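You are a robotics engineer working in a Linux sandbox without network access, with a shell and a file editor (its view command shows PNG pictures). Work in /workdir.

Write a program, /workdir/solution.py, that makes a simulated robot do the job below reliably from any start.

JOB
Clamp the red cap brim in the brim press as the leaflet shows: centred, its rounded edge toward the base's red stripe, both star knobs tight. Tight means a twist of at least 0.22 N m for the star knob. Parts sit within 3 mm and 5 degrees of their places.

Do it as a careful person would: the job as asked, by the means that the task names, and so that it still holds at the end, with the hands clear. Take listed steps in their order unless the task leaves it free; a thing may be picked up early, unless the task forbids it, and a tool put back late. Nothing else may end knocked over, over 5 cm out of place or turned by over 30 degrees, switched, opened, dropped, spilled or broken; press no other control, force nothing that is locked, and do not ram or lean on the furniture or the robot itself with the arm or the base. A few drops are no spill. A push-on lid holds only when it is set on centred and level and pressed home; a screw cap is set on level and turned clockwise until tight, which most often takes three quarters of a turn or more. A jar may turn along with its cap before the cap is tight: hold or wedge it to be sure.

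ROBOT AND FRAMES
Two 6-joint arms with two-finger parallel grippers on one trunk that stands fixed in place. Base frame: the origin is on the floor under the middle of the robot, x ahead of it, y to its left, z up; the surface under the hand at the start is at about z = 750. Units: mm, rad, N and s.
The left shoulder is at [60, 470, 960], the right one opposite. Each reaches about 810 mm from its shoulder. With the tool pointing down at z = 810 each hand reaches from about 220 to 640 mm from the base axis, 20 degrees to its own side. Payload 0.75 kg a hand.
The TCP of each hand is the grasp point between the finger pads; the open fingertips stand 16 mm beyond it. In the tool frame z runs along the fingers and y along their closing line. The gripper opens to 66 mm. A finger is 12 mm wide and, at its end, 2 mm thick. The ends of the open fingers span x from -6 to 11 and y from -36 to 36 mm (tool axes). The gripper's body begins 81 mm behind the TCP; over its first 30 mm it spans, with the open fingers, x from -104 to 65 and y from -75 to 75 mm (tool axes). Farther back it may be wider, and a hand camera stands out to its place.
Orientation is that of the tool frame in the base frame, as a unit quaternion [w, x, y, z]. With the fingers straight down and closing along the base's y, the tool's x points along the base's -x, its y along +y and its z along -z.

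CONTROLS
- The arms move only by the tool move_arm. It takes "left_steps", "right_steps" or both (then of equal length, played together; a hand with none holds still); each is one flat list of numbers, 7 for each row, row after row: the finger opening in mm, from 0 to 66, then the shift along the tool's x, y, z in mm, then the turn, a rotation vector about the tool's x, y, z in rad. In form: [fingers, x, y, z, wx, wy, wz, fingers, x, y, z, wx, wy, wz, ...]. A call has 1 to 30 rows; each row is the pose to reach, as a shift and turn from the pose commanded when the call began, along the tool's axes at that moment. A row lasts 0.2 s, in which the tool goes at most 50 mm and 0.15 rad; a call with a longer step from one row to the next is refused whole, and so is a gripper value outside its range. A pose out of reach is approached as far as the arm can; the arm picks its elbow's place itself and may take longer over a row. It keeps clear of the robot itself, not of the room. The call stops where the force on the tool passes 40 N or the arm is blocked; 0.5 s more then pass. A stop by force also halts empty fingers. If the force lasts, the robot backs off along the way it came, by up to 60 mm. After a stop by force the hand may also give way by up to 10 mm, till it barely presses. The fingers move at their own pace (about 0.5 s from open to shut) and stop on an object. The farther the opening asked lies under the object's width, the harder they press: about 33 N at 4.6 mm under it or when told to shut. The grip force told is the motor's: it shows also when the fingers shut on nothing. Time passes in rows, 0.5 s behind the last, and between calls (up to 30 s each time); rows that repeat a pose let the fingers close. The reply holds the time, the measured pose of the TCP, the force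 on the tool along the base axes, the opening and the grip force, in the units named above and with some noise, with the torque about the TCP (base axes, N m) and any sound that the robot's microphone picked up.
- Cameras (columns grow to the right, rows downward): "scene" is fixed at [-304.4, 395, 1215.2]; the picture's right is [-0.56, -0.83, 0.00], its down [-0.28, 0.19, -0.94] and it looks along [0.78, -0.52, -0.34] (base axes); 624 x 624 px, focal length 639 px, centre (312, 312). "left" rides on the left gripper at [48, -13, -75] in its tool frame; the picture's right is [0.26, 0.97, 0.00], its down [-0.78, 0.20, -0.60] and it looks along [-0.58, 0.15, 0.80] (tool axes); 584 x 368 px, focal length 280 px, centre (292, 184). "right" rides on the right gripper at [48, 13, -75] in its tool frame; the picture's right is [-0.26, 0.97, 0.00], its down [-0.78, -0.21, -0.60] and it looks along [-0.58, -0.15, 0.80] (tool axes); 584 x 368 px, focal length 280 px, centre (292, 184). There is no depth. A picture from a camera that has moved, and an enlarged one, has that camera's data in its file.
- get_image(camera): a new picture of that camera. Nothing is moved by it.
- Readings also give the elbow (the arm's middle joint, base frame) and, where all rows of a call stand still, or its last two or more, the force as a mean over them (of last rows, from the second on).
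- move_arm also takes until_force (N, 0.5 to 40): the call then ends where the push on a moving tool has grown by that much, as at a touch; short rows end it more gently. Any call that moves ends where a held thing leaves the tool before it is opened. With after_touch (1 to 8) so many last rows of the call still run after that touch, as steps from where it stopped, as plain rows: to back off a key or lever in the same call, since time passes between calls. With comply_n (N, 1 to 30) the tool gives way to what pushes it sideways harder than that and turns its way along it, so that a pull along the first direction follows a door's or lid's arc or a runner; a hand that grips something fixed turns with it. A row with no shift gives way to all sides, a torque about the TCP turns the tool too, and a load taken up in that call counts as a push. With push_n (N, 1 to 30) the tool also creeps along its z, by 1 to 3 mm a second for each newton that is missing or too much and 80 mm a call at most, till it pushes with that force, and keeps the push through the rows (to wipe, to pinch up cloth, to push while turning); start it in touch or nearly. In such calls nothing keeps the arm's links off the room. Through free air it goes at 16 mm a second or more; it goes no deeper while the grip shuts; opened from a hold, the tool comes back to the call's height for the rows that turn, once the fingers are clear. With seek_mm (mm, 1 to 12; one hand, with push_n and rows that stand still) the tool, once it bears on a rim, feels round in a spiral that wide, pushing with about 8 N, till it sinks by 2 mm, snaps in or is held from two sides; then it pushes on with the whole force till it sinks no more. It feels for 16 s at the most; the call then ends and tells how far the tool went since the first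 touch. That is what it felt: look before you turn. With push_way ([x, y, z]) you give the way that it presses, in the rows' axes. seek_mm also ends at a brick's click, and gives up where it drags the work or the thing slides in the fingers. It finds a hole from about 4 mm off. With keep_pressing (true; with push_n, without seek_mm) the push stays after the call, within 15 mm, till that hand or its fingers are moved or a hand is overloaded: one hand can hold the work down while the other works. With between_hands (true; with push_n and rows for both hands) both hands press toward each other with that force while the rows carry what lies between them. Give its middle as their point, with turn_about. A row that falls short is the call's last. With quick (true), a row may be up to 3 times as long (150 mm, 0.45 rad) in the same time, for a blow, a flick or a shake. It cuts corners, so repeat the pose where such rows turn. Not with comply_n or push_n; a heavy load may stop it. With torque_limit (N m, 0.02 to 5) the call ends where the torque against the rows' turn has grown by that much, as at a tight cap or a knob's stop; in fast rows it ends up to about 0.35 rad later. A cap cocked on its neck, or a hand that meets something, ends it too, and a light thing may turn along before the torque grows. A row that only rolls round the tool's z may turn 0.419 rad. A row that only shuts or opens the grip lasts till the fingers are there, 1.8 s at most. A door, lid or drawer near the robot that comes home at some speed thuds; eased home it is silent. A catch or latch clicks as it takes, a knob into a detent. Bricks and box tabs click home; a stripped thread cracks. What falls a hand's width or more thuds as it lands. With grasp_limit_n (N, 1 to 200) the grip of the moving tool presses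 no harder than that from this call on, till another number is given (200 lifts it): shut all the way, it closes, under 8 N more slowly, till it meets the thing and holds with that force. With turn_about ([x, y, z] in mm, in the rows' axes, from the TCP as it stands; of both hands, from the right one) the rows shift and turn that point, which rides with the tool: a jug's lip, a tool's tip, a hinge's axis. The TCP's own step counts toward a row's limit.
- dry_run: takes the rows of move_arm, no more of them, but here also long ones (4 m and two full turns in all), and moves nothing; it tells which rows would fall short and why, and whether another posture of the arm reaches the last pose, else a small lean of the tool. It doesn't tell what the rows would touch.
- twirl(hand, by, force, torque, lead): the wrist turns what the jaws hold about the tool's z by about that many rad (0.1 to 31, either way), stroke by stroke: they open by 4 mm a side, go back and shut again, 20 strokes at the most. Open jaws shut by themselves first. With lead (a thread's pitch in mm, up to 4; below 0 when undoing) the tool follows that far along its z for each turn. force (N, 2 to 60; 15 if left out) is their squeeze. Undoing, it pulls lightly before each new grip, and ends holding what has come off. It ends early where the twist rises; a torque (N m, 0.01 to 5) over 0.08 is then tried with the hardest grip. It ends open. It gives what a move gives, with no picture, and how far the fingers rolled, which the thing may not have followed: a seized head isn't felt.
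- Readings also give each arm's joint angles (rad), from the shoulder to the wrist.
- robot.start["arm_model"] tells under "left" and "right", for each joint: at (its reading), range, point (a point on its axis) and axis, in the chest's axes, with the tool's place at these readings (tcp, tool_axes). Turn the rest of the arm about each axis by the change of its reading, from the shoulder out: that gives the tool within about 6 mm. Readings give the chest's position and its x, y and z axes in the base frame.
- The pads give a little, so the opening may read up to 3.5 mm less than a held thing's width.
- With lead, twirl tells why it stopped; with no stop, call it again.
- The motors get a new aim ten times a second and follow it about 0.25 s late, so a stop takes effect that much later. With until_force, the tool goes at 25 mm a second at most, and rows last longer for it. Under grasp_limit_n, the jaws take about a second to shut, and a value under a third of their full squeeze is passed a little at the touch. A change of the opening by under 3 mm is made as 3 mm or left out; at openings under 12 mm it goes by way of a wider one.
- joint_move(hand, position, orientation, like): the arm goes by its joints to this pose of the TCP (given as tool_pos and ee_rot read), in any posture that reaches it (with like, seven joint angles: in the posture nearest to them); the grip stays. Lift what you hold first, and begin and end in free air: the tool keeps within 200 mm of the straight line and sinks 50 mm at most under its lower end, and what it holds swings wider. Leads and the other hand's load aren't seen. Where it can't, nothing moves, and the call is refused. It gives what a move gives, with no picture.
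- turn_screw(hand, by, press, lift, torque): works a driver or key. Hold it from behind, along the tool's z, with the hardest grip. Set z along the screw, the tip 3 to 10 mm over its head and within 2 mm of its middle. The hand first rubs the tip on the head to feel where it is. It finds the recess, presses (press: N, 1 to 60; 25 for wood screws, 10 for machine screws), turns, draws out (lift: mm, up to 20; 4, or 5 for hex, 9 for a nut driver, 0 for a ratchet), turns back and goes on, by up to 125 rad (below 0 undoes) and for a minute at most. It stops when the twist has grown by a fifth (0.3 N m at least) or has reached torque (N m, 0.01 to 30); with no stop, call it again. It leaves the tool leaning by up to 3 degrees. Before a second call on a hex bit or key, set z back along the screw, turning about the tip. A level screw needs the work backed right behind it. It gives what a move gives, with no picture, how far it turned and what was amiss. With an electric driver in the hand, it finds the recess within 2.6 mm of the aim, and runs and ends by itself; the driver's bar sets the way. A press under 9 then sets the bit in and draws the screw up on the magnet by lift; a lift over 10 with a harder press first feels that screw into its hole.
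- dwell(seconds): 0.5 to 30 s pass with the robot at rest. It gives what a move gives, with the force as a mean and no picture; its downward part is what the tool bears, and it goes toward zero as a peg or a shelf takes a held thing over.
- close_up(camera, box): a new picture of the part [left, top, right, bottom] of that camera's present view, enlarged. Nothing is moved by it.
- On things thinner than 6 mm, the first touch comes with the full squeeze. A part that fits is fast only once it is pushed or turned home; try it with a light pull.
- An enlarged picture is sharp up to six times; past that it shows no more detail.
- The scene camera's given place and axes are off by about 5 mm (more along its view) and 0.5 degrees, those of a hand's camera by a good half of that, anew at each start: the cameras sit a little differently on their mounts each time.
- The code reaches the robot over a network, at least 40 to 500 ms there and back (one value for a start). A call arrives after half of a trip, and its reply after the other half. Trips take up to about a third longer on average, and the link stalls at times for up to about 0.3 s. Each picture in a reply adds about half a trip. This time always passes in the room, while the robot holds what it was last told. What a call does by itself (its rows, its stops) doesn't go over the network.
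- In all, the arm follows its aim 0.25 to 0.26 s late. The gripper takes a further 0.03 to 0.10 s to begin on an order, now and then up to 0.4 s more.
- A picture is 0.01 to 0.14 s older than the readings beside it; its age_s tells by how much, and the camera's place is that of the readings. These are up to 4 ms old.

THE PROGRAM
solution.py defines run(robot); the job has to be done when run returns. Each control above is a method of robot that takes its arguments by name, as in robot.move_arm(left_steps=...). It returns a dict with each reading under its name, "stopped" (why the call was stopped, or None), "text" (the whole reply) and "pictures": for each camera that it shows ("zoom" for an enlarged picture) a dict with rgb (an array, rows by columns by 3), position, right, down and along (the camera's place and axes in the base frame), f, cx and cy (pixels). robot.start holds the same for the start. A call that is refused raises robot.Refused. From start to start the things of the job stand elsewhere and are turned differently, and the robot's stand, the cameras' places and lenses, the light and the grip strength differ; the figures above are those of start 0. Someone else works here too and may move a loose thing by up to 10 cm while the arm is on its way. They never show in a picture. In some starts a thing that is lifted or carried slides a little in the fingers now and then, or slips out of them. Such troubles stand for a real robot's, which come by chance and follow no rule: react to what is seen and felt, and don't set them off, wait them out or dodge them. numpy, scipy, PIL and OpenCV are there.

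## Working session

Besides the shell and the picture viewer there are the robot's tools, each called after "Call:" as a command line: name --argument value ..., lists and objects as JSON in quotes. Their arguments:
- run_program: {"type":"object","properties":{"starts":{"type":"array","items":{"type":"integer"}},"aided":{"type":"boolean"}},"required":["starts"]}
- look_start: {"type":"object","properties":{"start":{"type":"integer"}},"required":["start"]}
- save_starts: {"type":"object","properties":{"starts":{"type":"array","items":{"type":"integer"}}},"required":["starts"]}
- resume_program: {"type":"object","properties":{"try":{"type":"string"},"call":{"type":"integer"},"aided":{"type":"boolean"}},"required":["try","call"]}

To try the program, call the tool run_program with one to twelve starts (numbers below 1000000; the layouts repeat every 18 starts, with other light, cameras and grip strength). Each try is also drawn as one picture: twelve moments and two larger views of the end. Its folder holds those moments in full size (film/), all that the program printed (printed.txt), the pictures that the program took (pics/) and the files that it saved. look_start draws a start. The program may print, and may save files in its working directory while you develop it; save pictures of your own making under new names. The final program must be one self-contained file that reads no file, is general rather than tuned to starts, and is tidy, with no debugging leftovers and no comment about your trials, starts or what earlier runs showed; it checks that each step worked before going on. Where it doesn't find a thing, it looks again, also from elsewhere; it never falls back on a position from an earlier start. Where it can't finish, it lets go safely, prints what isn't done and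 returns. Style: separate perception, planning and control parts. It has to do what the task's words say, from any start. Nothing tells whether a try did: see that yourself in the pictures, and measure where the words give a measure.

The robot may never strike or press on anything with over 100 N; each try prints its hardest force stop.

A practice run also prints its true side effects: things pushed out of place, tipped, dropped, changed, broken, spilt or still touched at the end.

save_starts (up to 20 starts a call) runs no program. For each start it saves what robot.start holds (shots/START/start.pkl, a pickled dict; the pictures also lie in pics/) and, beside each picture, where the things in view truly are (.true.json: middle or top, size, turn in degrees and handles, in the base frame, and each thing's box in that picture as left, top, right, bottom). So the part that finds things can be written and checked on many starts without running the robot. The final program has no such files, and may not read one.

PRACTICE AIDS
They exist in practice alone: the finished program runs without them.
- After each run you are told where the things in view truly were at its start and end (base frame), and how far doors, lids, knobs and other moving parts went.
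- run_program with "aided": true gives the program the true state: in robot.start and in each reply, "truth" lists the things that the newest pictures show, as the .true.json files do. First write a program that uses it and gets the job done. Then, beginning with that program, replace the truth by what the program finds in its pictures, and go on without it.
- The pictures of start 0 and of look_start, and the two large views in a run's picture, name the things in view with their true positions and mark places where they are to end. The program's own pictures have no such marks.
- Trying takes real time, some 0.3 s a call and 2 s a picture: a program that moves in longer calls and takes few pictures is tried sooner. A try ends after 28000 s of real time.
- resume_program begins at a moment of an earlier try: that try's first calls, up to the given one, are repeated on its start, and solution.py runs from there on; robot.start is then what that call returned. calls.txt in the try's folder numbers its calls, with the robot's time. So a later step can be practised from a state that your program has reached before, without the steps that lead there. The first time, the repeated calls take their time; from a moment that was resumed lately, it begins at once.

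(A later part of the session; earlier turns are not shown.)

```bash
cd /workdir && cat src/60_control.py
```

```text
# ======================================================================================
# Control
# ======================================================================================

class Link:
    """The robot; passes each new reading on to the world's estimate."""

    def __init__(self, robot, world):
        self.robot, self.world, self.reply = robot, world, robot.start
        self.arms = {hand: Arm(self, hand) for hand in HANDS}

    def call(self, name, **arguments):
        try:
            reply = getattr(self.robot, name)(**arguments)
        except self.robot.Refused as refusal:
            raise Trouble(f"{name} was refused: {refusal}") from refusal
        if "left_opening" in reply:
            self.reply = reply
            self.world.follow({hand: arm.read(reply) for hand, arm in self.world.arms.items()})
        return reply


class Arm:
    """One arm. Its soft joints trail their commands, so each command leads by the expected lag.

    The lag has a part from the arm's weight and a part from friction, which opposes the motion.
    """

    SAG = np.array([0, 0.023, 0.011, 0.004, 0.005, 0])
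    FRICTION = np.array([0.0047, 0.005, 0.004, 0.002, 0.002, 0.005])
    FRICTION_BY_LOAD = np.array([0, 0.009, 0.003, 0, 0, 0])
    SMALLEST_STEP = np.array([0.0003, 0.001, 0.002, 0.001, 0.0005, 0.001])
    GIVE = np.array([0, 5.5, 6, 20, 20, 0]) * 1e-6   # rad for each N mm of a load

    def __init__(self, link, hand):
        self.link, self.world, self.hand = link, link.world, hand
        self.model = self.world.arms[hand]
        self.aim, self.in_step = None, False   # the commanded joint angles; whether they are known exactly
        self.opening, self.squeeze = WIDE_OPEN, 200

    @property
    def q(self):
        return self.world.last_joints[self.hand]

    @property
    def tool(self):
        return self.world.pose(self.hand)

    def reading(self, name):
        return self.link.reply[f"{self.hand}_{name}"]

    @property
    def held(self):
        return next((thing for thing in self.world.things if thing.parent == self.hand), None)

    @property
    def twist(self):
        """The torque against a clockwise turn of the tool, with the last joint's friction."""
        return -self.model.tool(self.q)[:3, 2] @ self.reading("wrist_torque")

    def lag(self, q, way):
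        loads = self.model.loads(q)
        lag = way * (self.FRICTION + self.FRICTION_BY_LOAD * np.abs(loads)) - self.SAG * loads
        if self.held:
            screws = self.model.screws(np.atleast_2d(q)[-1])
            levers = screws[2] + np.cross(screws[3:].T, self.model.tool(np.atleast_2d(q)[-1])[:3, 3])[:, 2]
            lag = lag + self.GIVE * levers * self.held.kind.grip.weight
        return lag

    def jump(self, q):
        """Go by the robot's own joint move, after which the commanded pose is known exactly."""
        T = self.model.tool(q)
        self.link.call("joint_move", hand=self.hand, position=T[:3, 3].tolist(),
                       orientation=np.roll(Rotation.from_matrix(T[:3, :3]).as_quat(), 1).tolist(),
                       like=self.model.as_read(q).tolist())
        self.aim, self.in_step = q, True

    def send(self, commands, **options):
        """Play commanded joint angles, one set a row."""
        for part in np.array_split(commands, -(-len(commands) // 30)):
            rows = offset(self.model.tool(self.aim), self.model.tool(part))
            steps = np.c_[np.full(len(rows), self.opening), rows].ravel().tolist()
            reply = self.link.call("move_arm", **{self.hand + "_steps": steps}, grasp_limit_n=self.squeeze, **options)
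            self.aim = part[-1]
            if any("out of reach" in name for name in reply):
                self.in_step = False
            if reply["stopped"]:
                for arm in self.link.arms.values():   # a stop resets the commands of both
                    arm.lose_step()
                raise Stopped(f"the {self.hand} arm was stopped: {reply['stopped']}")

    def paced(self, commands, speed):
        """Rows along a dense path of commands, easing in and out, at up to `speed` mm a row."""
        tools = self.model.tool(commands)
        steps = offset(tools[:-1], tools[1:])
        rows = np.maximum(norm(steps[:, :3]) / speed, norm(steps[:, 3:]) / min(0.006 * speed, 0.14))
        rows = np.r_[0, np.cumsum(rows + 1e-9)]
        count = np.arange(int(rows[-1]) + 3)
        ramp = np.cumsum(np.minimum(np.minimum(count, count[::-1]) + 0.5, 1.5))
        return np.transpose([np.interp(ramp / ramp[-1] * rows[-1], rows, joint) for joint in commands.T])

    def follow(self, path, speed=40.0):
        """Move through these joint readings, straight in the joints between them."""
        corners = np.vstack([self.q, path])
        commands, way, lag = [self.aim[None]], np.zeros(6), self.aim - self.q
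        for start, end in zip(corners, corners[1:]):
            way = np.where(np.abs(end - start) > self.SMALLEST_STEP, np.sign(end - start), way)
            dense = np.linspace(start, end, 2 + int(np.abs(end - start).max() / 0.02))
            commands.append(dense + np.where(way != 0, self.lag(dense, way), lag))
        self.send(self.paced(np.vstack(commands), speed))

    def lose_step(self):
        self.aim, self.in_step = self.q, False

    def pull_to(self, q, speed=12.0):
        """Move the command on to these joint readings, whether or not the tool can follow."""
        self.send(self.paced(np.linspace(self.aim, q + self.lag(q, 0), 9), speed))

    def relax(self):
        """Stop pulling or pressing on what the tool touches."""
        self.pull_to(self.q, 20)

    def float_through(self, path, **options):
        """Go through these joint readings, one a row, with a lead for the arm's weight alone."""
        self.send(path + self.lag(path, 0), **options)

    def open(self, opening):
        self.opening = opening
        self.send(self.aim[None])

    def shut(self, force):
        self.opening, self.squeeze = 0.0, force
        self.send(np.tile(self.aim, (3, 1)))

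    def roll(self, angle, step):
        """Turn the last joint alone, by about `step` a row."""
        angles = np.linspace(0, angle, 2 + int(abs(angle) / step))[1:]
        self.send(self.aim + np.outer(angles, np.eye(6)[5]))
```

```bash
cd /workdir && cat src/65_skills.py
```

```text
# ======================================================================================
# Control: skills
# ======================================================================================

class Worker:
    """Looks about, takes up, sets down, drags and screws. One arm works, the other is parked."""

    PARKS = {hand: shift(300, y, TABLE + 360) @ tool_down(0) for hand, y in zip(HANDS, (440, -440))}
    STROKE = (-1.8, 2.2)       # the wrist's roll at the start and at the end of a stroke
    SEARCH = ((130, 0), (130, 0.05), (250, 0.05), (250, 0.1), (700, 0.15))   # radius, concession on the score
    TIGHT = 0.32               # N m beyond the friction of an idle stroke

    def __init__(self, robot):
        self.world = World(robot.start)
        self.link = Link(robot, self.world)
        self.eyes = Eyes(self.link, self.world)
        self.arms = self.link.arms
        self.reaches = {hand: Reach(self.world, hand) for hand in HANDS}
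        self.blanks = {hand: self.eyes.view_of(hand, robot.start["pictures"][hand], robot.start) for hand in HANDS}
        self.busy = None

    def terrain(self, without=None):
        return Terrain(self.world, self.eyes.known, self.eyes.edge, without)

    # ---- getting about

    def begin(self):
        for hand, arm in self.arms.items():
            arm.jump(self.world.joints_for(hand, self.PARKS[hand]))

    def park(self):
        if self.busy:
            self.travel(self.busy, self.PARKS[self.busy])
            self.busy = None

    def travel(self, hand, goal):
        """Go up, across and down to a tool pose in free air."""
        if self.busy != hand:
            self.park()
        self.busy, arm = hand, self.arms[hand]
        if not arm.in_step:
            arm.jump(arm.aim)
        near = finger_points(max(arm.opening, arm.reading("opening")))
        if arm.held:
            near = np.vstack([near, carry(arm.held.local, arm.held.kind.surface[0][::2])])
        arm.follow(self.reaches[hand].route(goal, self.terrain(), near))
        if norm(offset(arm.tool, goal)[:3]) > 15:
            arm.lose_step()
            raise Trouble(f"the {hand} arm fell short of its goal")

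    def slide(self, hand, *goals, speed=12.0):
        """Go straight through these tool poses."""
        ends = (self.arms[hand].tool,) + goals
        self.arms[hand].follow(np.vstack([self.reaches[hand].line(*pair) for pair in zip(ends, goals)]), speed)

    def rise(self, hand, height):
        self.slide(hand, *self.reaches[hand].raised(self.arms[hand].tool, np.linspace(0, height, 3))[1:], speed=20)

    def back_off(self, opening):
        """After trouble: free the fingers from what they touch but should not hold, and get clear."""
        if not self.busy:
            return
        arm = self.arms[self.busy]
        arm.in_step = False
        if not arm.held and arm.opening < opening:
            arm.relax()
            arm.open(opening)
        if arm.tool[2, 3] < TABLE + 170:
            self.rise(self.busy, min(TABLE + 190 - arm.tool[2, 3], 90))

    # ---- looking

    def tour(self, hand, points, need, count, close=False):
        """Pictures from several sides that cover these points according to need."""
        tools = self.reaches[hand].viewpoints(self.blanks[hand], points, need, count, self.terrain() if close else None)
        self.arms[hand].opening, views = WIDE_OPEN, []
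        while tools:
            steps = np.abs(self.world.joints_for(hand, np.array(tools)) - self.arms[hand].q).max(1)
            self.travel(hand, tools.pop(steps.argmin()))
            views.append(self.eyes.look(hand))
        return views

    def free_hands(self, point):
        """The hands that hold nothing, the handier one for this point first."""
        return sorted((hand for hand in HANDS if not self.arms[hand].held),
                      key=lambda hand: norm(self.reaches[hand].shoulder - point) - 60 * (hand == self.busy))

    def glance(self, hand, thing):
        """Take a picture from where the hand is. Gives whether the thing is in view; if so, it has to fit."""
        found = self.eyes.digest(self.eyes.look(hand), thing).get(thing)
        if found and not found.good:
            raise Lost(thing)
        return bool(found)

    def look_at(self, thing, count):
        """Measure a thing from several sides. Gives whether most pictures show it."""
        points = carry(self.world.pose(thing), thing.kind.surface[0][::8])
        views = self.tour(self.free_hands(points.mean(0))[0], points, np.ones(len(points)), count, close=True)
        fits = [self.eyes.digest(view, thing).get(thing) for view in views]
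        return 2 * sum(found.good for found in fits if found) >= count

    def search(self, kind, around, stages, without=None, guesses=(), views=()):
        """Find a thing, first near a point, then farther out. Gives its pose and the views.

        Each stage looks where the pictures so far show least, then closely at the best doubtful candidate.
        """
        eyes, views, examined = self.eyes, list(views), []

        def look(hand, points, need, count, close):
            for view in self.tour(hand, points, need, count, close):
                eyes.digest(view, without=without)
                views.append(view)

        for radius, concession in stages:
            (x0, y0), (x1, y1) = area = area_round(around, radius)
            points = np.mgrid[x0:x1:14j, y0:y1:14j, TABLE + 20:TABLE + 21].reshape(3, -1).T
            for hand in self.free_hands(around)[:1 + (radius > 300)]:
                look(hand, points, 0.1 ** eyes.coverage(views, points), 3, radius < 300)
            for again in (True, False):
                found = eyes.candidates(kind, views, area, 1, without, [*guesses, *examined])
                if found and found[0][0] > kind.sure_score - concession:
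                    return found[0][1], views
                fresh = [T for _, T in found if all(norm((T - other)[:3, 3]) > 30 for other in examined)]
                if not (again and fresh):
                    break
                examined.append(fresh[0])
                points = carry(fresh[0], kind.surface[0][::8])
                look(self.free_hands(points[0])[0], points, np.ones(len(points)), 2, True)
        raise Trouble(f"the {kind.name} is nowhere to be seen")

    def find(self, kind, views):
        """Search for a thing that these views did not show for sure. Gives them with the new ones."""
        T, more = self.search(kind, self.eyes.home(kind), self.SEARCH[2:], views=views)
        self.world.add(kind, *found_at(kind, T))
        self.review(more[len(views):])
        return more

    def refind(self, thing, guesses):
        """Search for a thing round the place where it was last; what sits on it is then measured anew."""
        world = self.world
        T, views = self.search(thing.kind, thing.kind.middle_at(world.pose(thing)), self.SEARCH, thing, guesses)
        world.put(thing, None, *found_at(thing.kind, T))
        for part in world.things:
            if part.parent is thing:
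                world.put(part, thing, *part.prior)
        self.review(views)

    def review(self, views):
        for view in views:
            self.eyes.digest(view)
        self.eyes.chart(views)

    # ---- taking up and setting down

    def approach(self, hand, thing, local, opening, distance):
        """Bring the open fingers round a thing, with two looks on the way."""
        arm, world = self.arms[hand], self.world
        goal = world.pose(thing) @ local
        way = (self.reaches[hand].backed(goal, distance, self.terrain(thing), finger_points(opening)) - goal)[:3, 3]
        arm.opening = opening
        self.travel(hand, shift(*way) @ goal)
        for shares, slack in (((0.85, 0.45), 8), ((0.3, 0), 4.5)):
            world.loosen(thing, spread_of(thing.kind, thing.local, 0.7, 0.1, 0.002, 0.005))
            self.glance(hand, thing)
            goals = [shift(*share * way) @ world.pose(thing) @ local for share in shares]
            self.slide(hand, *goals)
            if (miss := norm(offset(arm.tool, goals[-1])[:3])) > slack:
                raise Trouble(f"the fingers came to rest {miss:.0f} mm from their place at the {thing.kind.name}")

    def grip(self, hand, kind):
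        arm = self.arms[hand]
        arm.shut(kind.grip.force)
        if abs(arm.reading("opening") + 1.5 - kind.grip.width) > 4.5:
            raise Trouble(f"the fingers closed to {arm.reading('opening'):.0f} mm at the {kind.name}")

    def take(self, thing, hand, local):
        """Grip a thing with the tool at this pose in its axes, and lift it clear."""
        self.approach(hand, thing, local, thing.kind.grip.opening, 90)
        T = inv(self.arms[hand].tool) @ self.world.pose(thing)
        self.grip(hand, thing.kind)
        T = gripped(thing.kind, T)
        self.world.put(thing, hand, T, slip_spread(thing.kind, T, 0.8, 0.6))
        self.rise(hand, 50)
        self.check_hold(thing)

    def feel(self, thing):
        """Whether a thing is still in the fingers; if not, it is taken to lie below them."""
        if thing.parent in HANDS and self.arms[thing.parent].reading("opening") < thing.kind.grip.width / 2 - 3:
            T = thing.kind.resting(0, 0, *self.arms[thing.parent].tool[:2, 3], TABLE)
            self.world.put(thing, None, T, spread_of(thing.kind, T, 1, 1, 0.01, 0.01))
        return thing.parent in HANDS

    def check_hold(self, thing):
        """Feel that the thing is still held and see how it lies in the fingers. Gives what the picture shows."""
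        if not self.feel(thing):
            raise Lost(thing)
        view, before, trials = self.eyes.look(thing.parent), self.world.cov, []
        for slip in (0.3, 1.5, 4.5, 10):
            self.world.cov = before.copy()
            self.world.loosen(thing, slip_spread(thing.kind, thing.local, slip, 0.15 + slip / 10))
            trials.append((self.eyes.measure(view, thing).match - slip / 60, slip, self.world.cov))
            if max(trials)[0] > 0.85:
                break
        self.world.cov = max(trials)[2]
        return self.eyes.digest(view)

    def tool_over(self, seat, thing, height):
        """The tool pose that puts the held thing so high over a seat."""
        return shift(z=height) @ self.world.pose(seat.parent) @ seat.local @ inv(thing.local)

    def way_off(self, seat, thing):
        """How far a thing lies from a seat, along the room's axes."""
        return (self.world.pose(thing) - self.world.pose(seat.parent) @ seat.local)[:3, 3]

    def aim(self, thing, seat):
        """Look at the held thing and at the press under it."""
        seen = self.check_hold(thing)
        if seat.parent:
            press = [seen[part] for part in seen if part.kind in RIGID and seat.parent in (part, part.parent)]
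            if sum(found.points for found in press) > 100 and all(found.match < 0.9 * found.enough for found in press):
                raise Lost(seat.parent)
            if thing not in seen or not seen[thing].good:
                raise Trouble(f"the {thing.kind.name} is not seen in the fingers")

    def enter(self, thing, seat):
        """Lower the held thing into a seat. Gives whether it went in."""
        hand = thing.parent
        inside = max(seat.entry - 9, seat.drop - 2)
        self.slide(hand, *(self.tool_over(seat, thing, height) for height in (seat.entry + 14, inside)), speed=8)
        if not seat.parent:
            return True
        self.world.loosen(seat.parent, spread_of(BASE, seat.parent.local, 0.6, 0.01, 1e-4, 0.005))
        if thing.kind is KNOB:
            return self.start_thread(thing, seat)
        caught = max((seat.entry + inside) / 2 + 1, 2.5)
        if self.way_off(seat, thing)[2] > caught:
            return False
        found = self.check_hold(thing).get(thing)
        tilt = np.arccos(min(abs(self.world.pose(thing)[2, 2]), 1))
        if (found and not found.good) or tilt > (0.25 if thing.kind.small else 0.06):
            return False
        if inside > seat.drop + 3 and self.way_off(seat, thing)[2] < caught:
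            self.slide(hand, self.tool_over(seat, thing, seat.drop))
            caught = seat.drop + 4.5
        return self.way_off(seat, thing)[2] < caught and norm(self.way_off(seat, thing)[:2]) < 7

    def set_down(self, thing, seat):
        """Lower the held thing into a seat; where it catches, lift it, look, and try close beside."""
        hand = thing.parent
        self.travel(hand, self.tool_over(seat, thing, seat.entry + 25))
        for probe in seat.probes():
            self.aim(thing, seat)
            if self.enter(thing, probe):
                return
            self.rise(hand, 25 + seat.entry - self.way_off(seat, thing)[2])
        raise Trouble(f"the {thing.kind.name} catches on its way down")

    def let_go(self, thing, seat):
        """Open the fingers, rise, and see that the thing has stayed. A stud leaves it little play."""
        hand, world = thing.parent, self.world
        local = inv(world.pose(seat.parent)) @ world.pose(thing)
        if thing.kind is not KNOB:
            local[2, 3] = seat.local[2, 3]
        if seat.on_stud:
            local[:2, 3] = seat.local[:2, 3]
        self.arms[hand].open(min(thing.kind.grip.width + 16, WIDE_OPEN))
        world.put(thing, seat.parent, local, spread_of(thing.kind, local, 0.5 if seat.on_stud else 1.5, 1.5, 0.04, 0.03))
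        self.rise(hand, 45)
        with suppress(Lost):
            if self.glance(hand, thing):
                return
        if not self.look_at(thing, 2):
            raise Lost(thing)

    def centre(self, hand, local, seat, aside):
        """Close the fingers round a thing that lies so far aside in its seat, and so slide it toward the middle."""
        thing, arm, world = seat.thing, self.arms[hand], self.world
        place = inv(world.pose(seat.parent)) @ world.pose(thing) @ shift(y=-np.clip(aside, -2, 2))
        self.approach(hand, seat.parent, place @ local, thing.kind.grip.opening, 90)
        goal = world.pose(seat.parent) @ place @ local
        for _ in range(3):
            if abs(offset(goal, arm.tool)[1]) > 0.6:
                self.rise(hand, 30)
                self.slide(hand, goal, speed=8)
        self.grip(hand, thing.kind)
        arm.open(thing.kind.grip.opening)
        world.put(thing, seat.parent, place, spread_of(thing.kind, place, 0.7, 0.5, 0.01, 0.01))
        self.rise(hand, 45)

    def drop_off(self, hand):
        """As a last resort, lower what the hand holds until it touches, and let go."""
        arm = self.arms[hand]
        goal = shift(z=TABLE + 15 - arm.tool[2, 3]) @ arm.tool
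        with suppress(Trouble):
            path = self.reaches[hand].line(arm.tool, goal)
            arm.float_through(path, until_force=12)
        thing = arm.held
        self.world.put(thing, None, *found_at(thing.kind, self.world.pose(thing)))
        arm.open(WIDE_OPEN)
        self.rise(hand, 90)

    # ---- sliding things over the table

    def draw_clear(self, thing, hand, local, step):
        """Pinch a thing that is hemmed in, and slide it out by this step."""
        arm, world = self.arms[hand], self.world
        self.approach(hand, thing, local, thing.kind.grip.opening, 90)
        arm.shut(thing.kind.grip.force)
        self.slide(hand, shift(*step, 3) @ arm.tool)
        world.put(thing, None, *found_at(thing.kind, shift(*step) @ world.pose(thing)))
        arm.open(thing.kind.grip.opening)
        self.rise(hand, 80)
        self.refind(thing, [thing.local])

    def haul(self, hand, step):
        """Pull the tool along against a load. The command leads by as much as the arm gives, mostly at the waist."""
        arm, reach, start = self.arms[hand], self.reaches[hand], self.arms[hand].tool
        swing = unit(np.cross(Z, start[:3, 3] - reach.shoulder))[:2]
        lead, count = BasePlanner.LEAD * (swing @ unit(step)) * swing, np.ceil(norm(step) / 20)
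        for share in np.minimum(np.arange(1, count + 3) / count, 1):
            goal = share * step + lead
            arm.pull_to(reach.checked(self.world.joints_for(hand, shift(*goal) @ start)))
            gone = (arm.tool - start)[:2, 3]
            if norm(step - gone) < 6 or arm.reading("opening") < 3 or not arm.in_step:
                break
            lead = (goal - gone) / max(norm(goal - gone) / (2.5 * BasePlanner.LEAD), 1)
        arm.relax()

    def drag(self, base, hand, local, stud, step):
        """Draw the base along by a stud, then find where it has got to."""
        arm, world = self.arms[hand], self.world
        self.approach(hand, base, local, BasePlanner.OPENING, 120)
        arm.shut(200)
        start, state = arm.tool, state_of(world.pose(base))[None]
        try:
            self.haul(hand, step)
        finally:
            for _ in range(20):
                state = BasePlanner.drawn(state, stud, (arm.tool - start)[None, :2, 3] / 20)
            T = shift(*state[0, :2], TABLE) @ turn_z(state[0, 2])
            world.put(base, None, T, spread_of(BASE, T, 10, 0.2, 0.001, 0.1))
        arm.open(BasePlanner.OPENING)
        self.rise(hand, 80)
        self.refind(base, [base.local])

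    # ---- the knobs

    def stroke(self, hand, seat, press=0.0):
        """Turn the tool clockwise about a stud, to the end of a stroke. Gives whether the twist rose before."""
        arm = self.arms[hand]
        axis = shift(*(self.world.pose(seat.parent) @ seat.local)[:3, 3])
        angle = self.STROKE[1] - arm.q[5]
        turns = turn_z(-np.linspace(0, angle, 2 + int(abs(angle) / 0.14)))
        tools = shift(z=-press) @ axis @ turns @ inv(axis) @ arm.tool
        path = self.reaches[hand].checked(self.world.joints_for(hand, tools))
        arm.float_through(path[:1])
        try:
            arm.float_through(path[1:], torque_limit=0.12)
        except Stopped:
            arm.float_through(arm.q[None])
            return True
        return False

    def start_thread(self, knob, seat):
        """Give the knob its first turn on the stud's tip. Gives whether it then stands a light pull."""
        hand, arm = knob.parent, self.arms[knob.parent]
        roll = arm.q[5]
        if self.stroke(hand, seat, press=6):
            arm.roll(roll - 1 - arm.q[5], 0.14)
            raise Trouble("the star knob binds on its stud")
        start = arm.tool
        for height in (9, 14):
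            self.slide(hand, shift(z=height) @ start, speed=8)
            if (arm.tool - start)[2, 3] < height - 5.5:
                arm.relax()
                return True
        return False

    def draw_tight(self, hand, idle):
        """Turn on in small steps until the twist is well beyond that of an idle stroke."""
        arm = self.arms[hand]
        while arm.aim[5] < arm.model.high[5] - 0.15:
            arm.roll(0.05, 0.03)
            print("   twist", round(arm.twist, 2), round(idle, 2), round(arm.q[5], 2))
            if arm.twist > idle + self.TIGHT:
                return True
        return False

    def knob_hold(self, hand, knob):
        """The strain, and the tool's pose in the knob's axes, of an upright hold at the start of a stroke."""
        holds = turn_z(np.arange(6) * WHOLE / 6) @ shift(z=KNOB.grip.station + 6) @ tool_down(0)
        tools = self.world.pose(knob) @ holds
        best = np.argmin(np.nan_to_num(np.abs(self.world.joints_for(hand, tools)[:, 5] - self.STROKE[0]), nan=9))
        return self.reaches[hand].strain(tools[best]), holds[best]

    def stand_on_stud(self, knob, seat, turned):
        """The knob is on its thread, so only its height and turn are in doubt; the base may have crept."""
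        local = inv(self.world.pose(seat.parent)) @ self.world.pose(knob)
        local = shift(*seat.local[:2, 3], local[2, 3] - PITCH * turned / WHOLE) @ turn_z(heading(local[:3, 0]) - turned)
        self.world.put(knob, seat.parent, local, spread_of(KNOB, local, 0.3, 0.7, 0.002, 0.25))
        self.world.loosen(seat.parent, spread_of(BASE, seat.parent.local, 1.5, 0.01, 1e-4, 0.012))

    def tighten(self, seat):
        """Screw the knob on this seat down, stroke by stroke, and draw it tight."""
        knob, world = seat.thing, self.world
        self.stand_on_stud(knob, seat, 0)
        hand = min(HANDS, key=lambda hand: self.knob_hold(hand, knob)[0] - 0.3 * (hand == self.busy))
        arm, idle = self.arms[hand], [0.14]
        self.approach(hand, knob, self.knob_hold(hand, knob)[1], KNOB.grip.opening, 60)
        for _ in range(16):
            self.grip(hand, KNOB)
            start = arm.q[5]
            if self.stroke(hand, seat):
                tight = self.draw_tight(hand, np.median(idle))
            else:
                tight, idle = False, idle + [arm.twist]
            print("   stroke", round(arm.q[5] - start, 2), round(arm.twist, 2), arm.tool[:3, 3].round(1), arm.reading("ft_force"), arm.reading("opening"), self.way_off(seat, knob).round(1), [t["centre"] for t in self.link.reply.get("truth", []) if t["name"] == "star knob"])
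            self.stand_on_stud(knob, seat, arm.q[5] - start)
            arm.open(KNOB.grip.opening)
            if tight:
                self.rise(hand, 45)
                if self.way_off(seat, knob)[2] > 3.5:
                    raise Trouble("the star knob is stiff before it is down")
                return True
            arm.roll(self.STROKE[0] - arm.q[5], 0.4)
            self.eyes.digest(self.eyes.look(hand), knob)
            goal = world.pose(knob) @ self.knob_hold(hand, knob)[1]
            if not arm.in_step:
                arm.jump(arm.aim)
            arm.roll(world.joints_for(hand, goal)[5] - arm.q[5], 0.4)
            if norm(offset(arm.tool, goal)[:3]) > 2:
                self.slide(hand, goal)
        raise Trouble("the star knob turns without getting tight")


def gripped(kind, T):
    """The pose in the tool of a thing at T once the fingers have centred it."""
    station = carry(T, np.array([[0, 0, kind.grip.station]]))[0]
    if kind.grip.spins == 2:
        turn = rot(np.cross(T[:3, 1], Y * np.sign(T[1, 1])))
    else:
        turn = rot(np.cross(T[:3, 2], unit(T[:3, 2] * (1, 0, 1))))
    return shift(*station * (1, 0, 1)) @ pose(turn, np.zeros(3)) @ shift(*-station) @ T


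def slip_spread(kind, T, along, across):
    """The covariance of twist of a held thing that may have slid so far along and across the pads."""
    about = adjoint(inv(T) @ shift(*carry(T, np.array([[0, 0, kind.grip.station]]))[0]))
    pivot = 0.015 + along / (22 if kind is WASHER else 33)
    spread = about @ np.diag(np.square([along, across, along, across / 40, pivot, across / 40])) @ about.T
    spread[5, 5] += ({KNOB: 0.4, BRIM: 0.08}.get(kind, 0) * across) ** 2
    return spread
```

```bash
cd /workdir && cat src/70_job.py
```

```text
# ======================================================================================
# The job
# ======================================================================================

class Job:
    """The leaflet's steps."""

    def __init__(self, robot):
        self.worker = Worker(robot)
        self.world, self.eyes = self.worker.world, self.worker.eyes
        studs = (STUD_X, -STUD_X)
        bar = PLATE_TOP + SLEEVE_LENGTH + BAR_TOP - BAR_BOTTOM
        self.seats = ([Seat(LOWER, shift(z=PLATE_TOP), 4.5), Seat(BRIM, shift(z=28.6), 3)]
                      + [Seat(SLEEVE, shift(x, 0, PLATE_TOP), STUD_TOP - PLATE_TOP, 3) for x in studs]
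                      + [Seat(UPPER, shift(z=bar - BAR_TOP), STUD_TOP - PLATE_TOP - SLEEVE_LENGTH, 2)]
                      + [Seat(WASHER, shift(x, 0, bar), STUD_TOP - bar, 4) for x in studs]
                      + [Seat(KNOB, shift(x, 0, bar + WASHER_THICKNESS), 8, 6) for x in studs])
        self.base_placed_at = None

    @property
    def base(self):
        return self.world.all(BASE)[0]

    def seats_for(self, kind):
        return [seat for seat in self.seats if seat.kind is kind]

    def errand(self, thing, seat):
        return Errand(self.world, self.worker.reaches, self.worker.terrain(thing), thing, seat)

    # ---- trouble

    def attempt(self, step, subject, tries):
        """Repeat a step until it reports success, setting things right after each trouble."""
        troubles = [None]
        for _ in range(tries):
            try:
                if troubles[-1]:
                    self.recover(troubles[-1], subject)
                if step():
                    return
                troubles.append(None)
            except Trouble as trouble:
                print(f"Trouble: {trouble}.")
                troubles.append(trouble)
                if [str(earlier) for earlier in troubles[-3:]] == [str(trouble)] * 3:
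                    break
        raise Trouble(f"the {subject.kind.name} would not go to its place")

    def recover(self, trouble, thing):
        """Get the hand clear, and see where the thing is now."""
        worker = self.worker
        lost = thing.parent in HANDS and not worker.feel(thing)
        worker.back_off(thing.kind.grip.opening if thing.kind.grip else BasePlanner.OPENING)
        if isinstance(trouble, Lost):
            thing, lost = trouble.thing, True
        if lost or (thing.parent not in HANDS and not worker.look_at(thing, 2)):
            ways = {KNOB: shift(z=[1, 7]), WASHER: [shift(), *turn_z(np.arange(6)) @ shift(z=7) @ turn_x(0.55)]}
            seats = [self.base.local @ seat.local @ way for seat in self.seats_for(thing.kind)
                     for way in ways.get(thing.kind, [shift()])]
            last = self.world.pose(thing)
            worker.refind(thing, [last] + seats)
            if norm(thing.kind.middle_at(thing.local) - thing.kind.middle_at(last)) < 3:   # only hard to see
                thing.plainness = max(thing.plainness - 0.25, 0.5)

    # ---- checks

    def offset(self, thing, seat):
        """The twist from a seat to a thing."""
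        twists = offset(self.base.local @ seat.local, self.world.pose(thing) @ thing.kind.twins)
        return twists[norm(twists[:, 3:]).argmin()]

    def miss(self, thing, seat):
        """How far a thing lies from its seat, as a share of what is put up with."""
        miss = self.offset(thing, seat)
        print("   miss", thing.kind.name, miss[:3].round(1), np.degrees(miss[3:]).round(1))
        turn = norm(miss[3:]) / 0.07 if thing.kind.grip.spins < 3 else norm(miss[3:5]) / 0.25
        across, up = (4, {KNOB: 12, SLEEVE: 8}.get(thing.kind, 4)) if seat.on_stud else (2.5, 2.5)
        return max(norm(miss[:2]) / across, miss[2] / up, -miss[2] / 5, turn)

    def sits(self, thing, seat, share=1.0):
        """Whether a thing sits in its seat; the brim and doubtful cases are measured from two more sides."""
        miss = self.miss(thing, seat)
        if miss < 3 and (thing.kind is BRIM or miss > 0.8 * share):
            self.world.loosen(thing, spread_of(thing.kind, thing.local, 1.5, 1.5, 0.02, 0.02))
            if not self.worker.look_at(thing, 2):
                raise Lost(thing)
            miss = self.miss(thing, seat)
        return miss < share

    def check_brim(self, slack):
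        """The brim lies loose: centre it if it has crept sideways, and uncover it if it has to be laid anew."""
        brim, upper, washer = (self.seats_for(kind)[0] for kind in (BRIM, UPPER, WASHER))
        brim.done, rounds = upper.done, itertools.count()

        def step():
            brim.done = self.sits(brim.thing, brim, 1.1 if upper.done else 0.9) or washer.done
            along, aside = self.offset(brim.thing, brim)[:2]
            if next(rounds) > 2 or not slack < abs(aside) < 8 or abs(along) > 8:
                return True
            if grasp := self.errand(brim.thing, brim).grasp():
                self.worker.centre(*grasp, brim, aside)
            return not grasp

        try:
            self.attempt(step, brim.thing, 6)
        except Trouble:
            self.worker.back_off(WIDE_OPEN)
        if not brim.done and upper.done:
            upper.done = False
            self.attempt(lambda: self.move(upper.thing, upper, [], aside=True), upper.thing, 4)

    # ---- the steps

    def survey(self):
        """Look over the table, then over the boards and what lies round them, then for what is still missing."""
        worker, eyes = self.worker, self.eyes
        worker.begin()
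        views = [eyes.look("scene")]
        points = np.mgrid[170:760:25, -480:500:25, TABLE + 10:TABLE + 11].reshape(3, -1).T

        def near(x, y, along, across):
            return np.exp(-((points[:, 0] - x) / along) ** 2 - ((points[:, 1] - y) / across) ** 2)

        for width in (260, 500):
            for hand, y in zip(HANDS, (200, -200)):
                views += worker.tour(hand, points, near(430, y, width, width), 4)
            if eyes.find_landmarks(views):
                break
        else:
            raise Trouble("the two boards are nowhere to be seen")
        boards, between = [eyes.home(BRIM), eyes.home(KNOB)], eyes.home(BASE)
        for hand in reversed(HANDS):
            own = min(boards, key=lambda place: norm(place - worker.reaches[hand].shoulder))
            views += worker.tour(hand, points, 2 * near(*own[:2], 190, 130) + near(*between[:2], 190, 100), 4)
        eyes.find_all(views)
        for kind in (BASE, LOWER, BRIM, UPPER, SLEEVE, WASHER, KNOB):
            while self.world.missing(kind):
                views = worker.find(kind, views)
        for seat in self.seats:
            seat.parent = self.base
            seat.thing = self.world.all(seat.kind)[self.seats_for(seat.kind).index(seat)]

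    def place_base(self):
        """Slide the base to where upright tools reach its studs."""
        worker, base, fees = self.worker, self.base, iter(1.5 * 1.4 ** np.arange(12))

        def step():
            drag = BasePlanner(self.world, worker.reaches, worker.terrain(base), self.seats).next_drag(base, next(fees))
            return drag is None or worker.drag(base, *drag)

        self.attempt(step, base, 12)
        self.base_placed_at = base.local

    def move(self, thing, seat, shunned, aside=False):
        """Take a thing up and set it down, in its seat or on the way there."""
        worker = self.worker
        if thing.parent not in HANDS:
            errand = self.errand(thing, seat)
            if not (grasp := errand.grasp(shunned)):
                worker.draw_clear(thing, *errand.pinch())
                return False
            shunned.append(self.world.pose(thing) @ grasp[1])
            worker.take(thing, *grasp)
        place = self.errand(thing, seat).destination(aside)
        worker.set_down(thing, place)
        worker.let_go(thing, place)
        return True

    def fill(self, seat):
        """Bring a thing to its seat and see that it sits there."""
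        thing, shunned, held = seat.thing, [], []

        def step():
            held.append(thing.parent in HANDS)
            if seat.kind is LOWER and norm(offset(self.base_placed_at, self.base.local)[:3]) > 20:
                if held[-1]:
                    self.move(thing, seat, shunned, aside=True)
                self.place_base()
                return False
            share = 0.7 if thing.kind is BRIM and len(held) < 4 else 1
            if not held[-1] and self.sits(thing, seat, share):
                return True
            self.move(thing, seat, shunned, aside=held[-2:] == [True, True])
            return self.sits(thing, seat, share)

        self.attempt(step, thing, 14)
        if thing.parent is not seat.parent:
            local = inv(self.base.local) @ self.world.pose(thing)
            self.world.put(thing, self.base, local, spread_of(thing.kind, local, 1, 1, 0.02, 0.02))

    def screw_on(self, seat):
        self.fill(seat)
        if seat is self.seats[-1]:
            self.check_brim(1.3)
        self.attempt(lambda: self.worker.tighten(seat) if self.miss(seat.thing, seat) < 2 else self.fill(seat),
                     seat.thing, 5)

    def inspect(self):
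        """Look the finished press over; a step counts as done only if its thing still sits."""
        for seat in self.seats:
            self.world.loosen(seat.thing, spread_of(seat.kind, seat.thing.local, 1, 0.5, 0.01, 0.01))
        self.worker.look_at(self.base, 3)
        for seat in self.seats:
            seat.done = self.miss(seat.thing, seat) < 1.2

    def work(self):
        self.survey()
        self.place_base()
        for _ in range(2 * len(self.seats)):
            seat = next((seat for seat in self.seats if not seat.done), None)
            if seat is None:
                self.check_brim(2.2)
                return self.inspect()
            if seat.kind is KNOB:
                self.screw_on(seat)
            else:
                self.fill(seat)
            seat.done = True
            if seat in (self.seats_for(SLEEVE)[-1], self.seats_for(UPPER)[0]):
                self.check_brim(1.3)

    def leave(self):
        """Put down what is still held and take the hands away."""
        worker = self.worker
        for seat in self.seats:
            with suppress(Trouble):
                if seat.thing and worker.feel(seat.thing):
                    self.move(seat.thing, seat, [], aside=True)
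            with suppress(Trouble):
                if seat.thing and worker.feel(seat.thing):
                    worker.drop_off(seat.thing.parent)
        for _ in range(2):
            with suppress(Trouble):
                worker.back_off(WIDE_OPEN)
            with suppress(Trouble):
                worker.park()


def run(robot):
    job = Job(robot)
    try:
        job.work()
    except (Trouble, ValueError) as trouble:
        print(f"Giving up: {trouble}.")
    job.leave()
    undone = [seat.kind.name for seat in job.seats if not seat.done]
    print("Not done: " + ", ".join(undone) + "." if undone else "The brim is clamped.")
```

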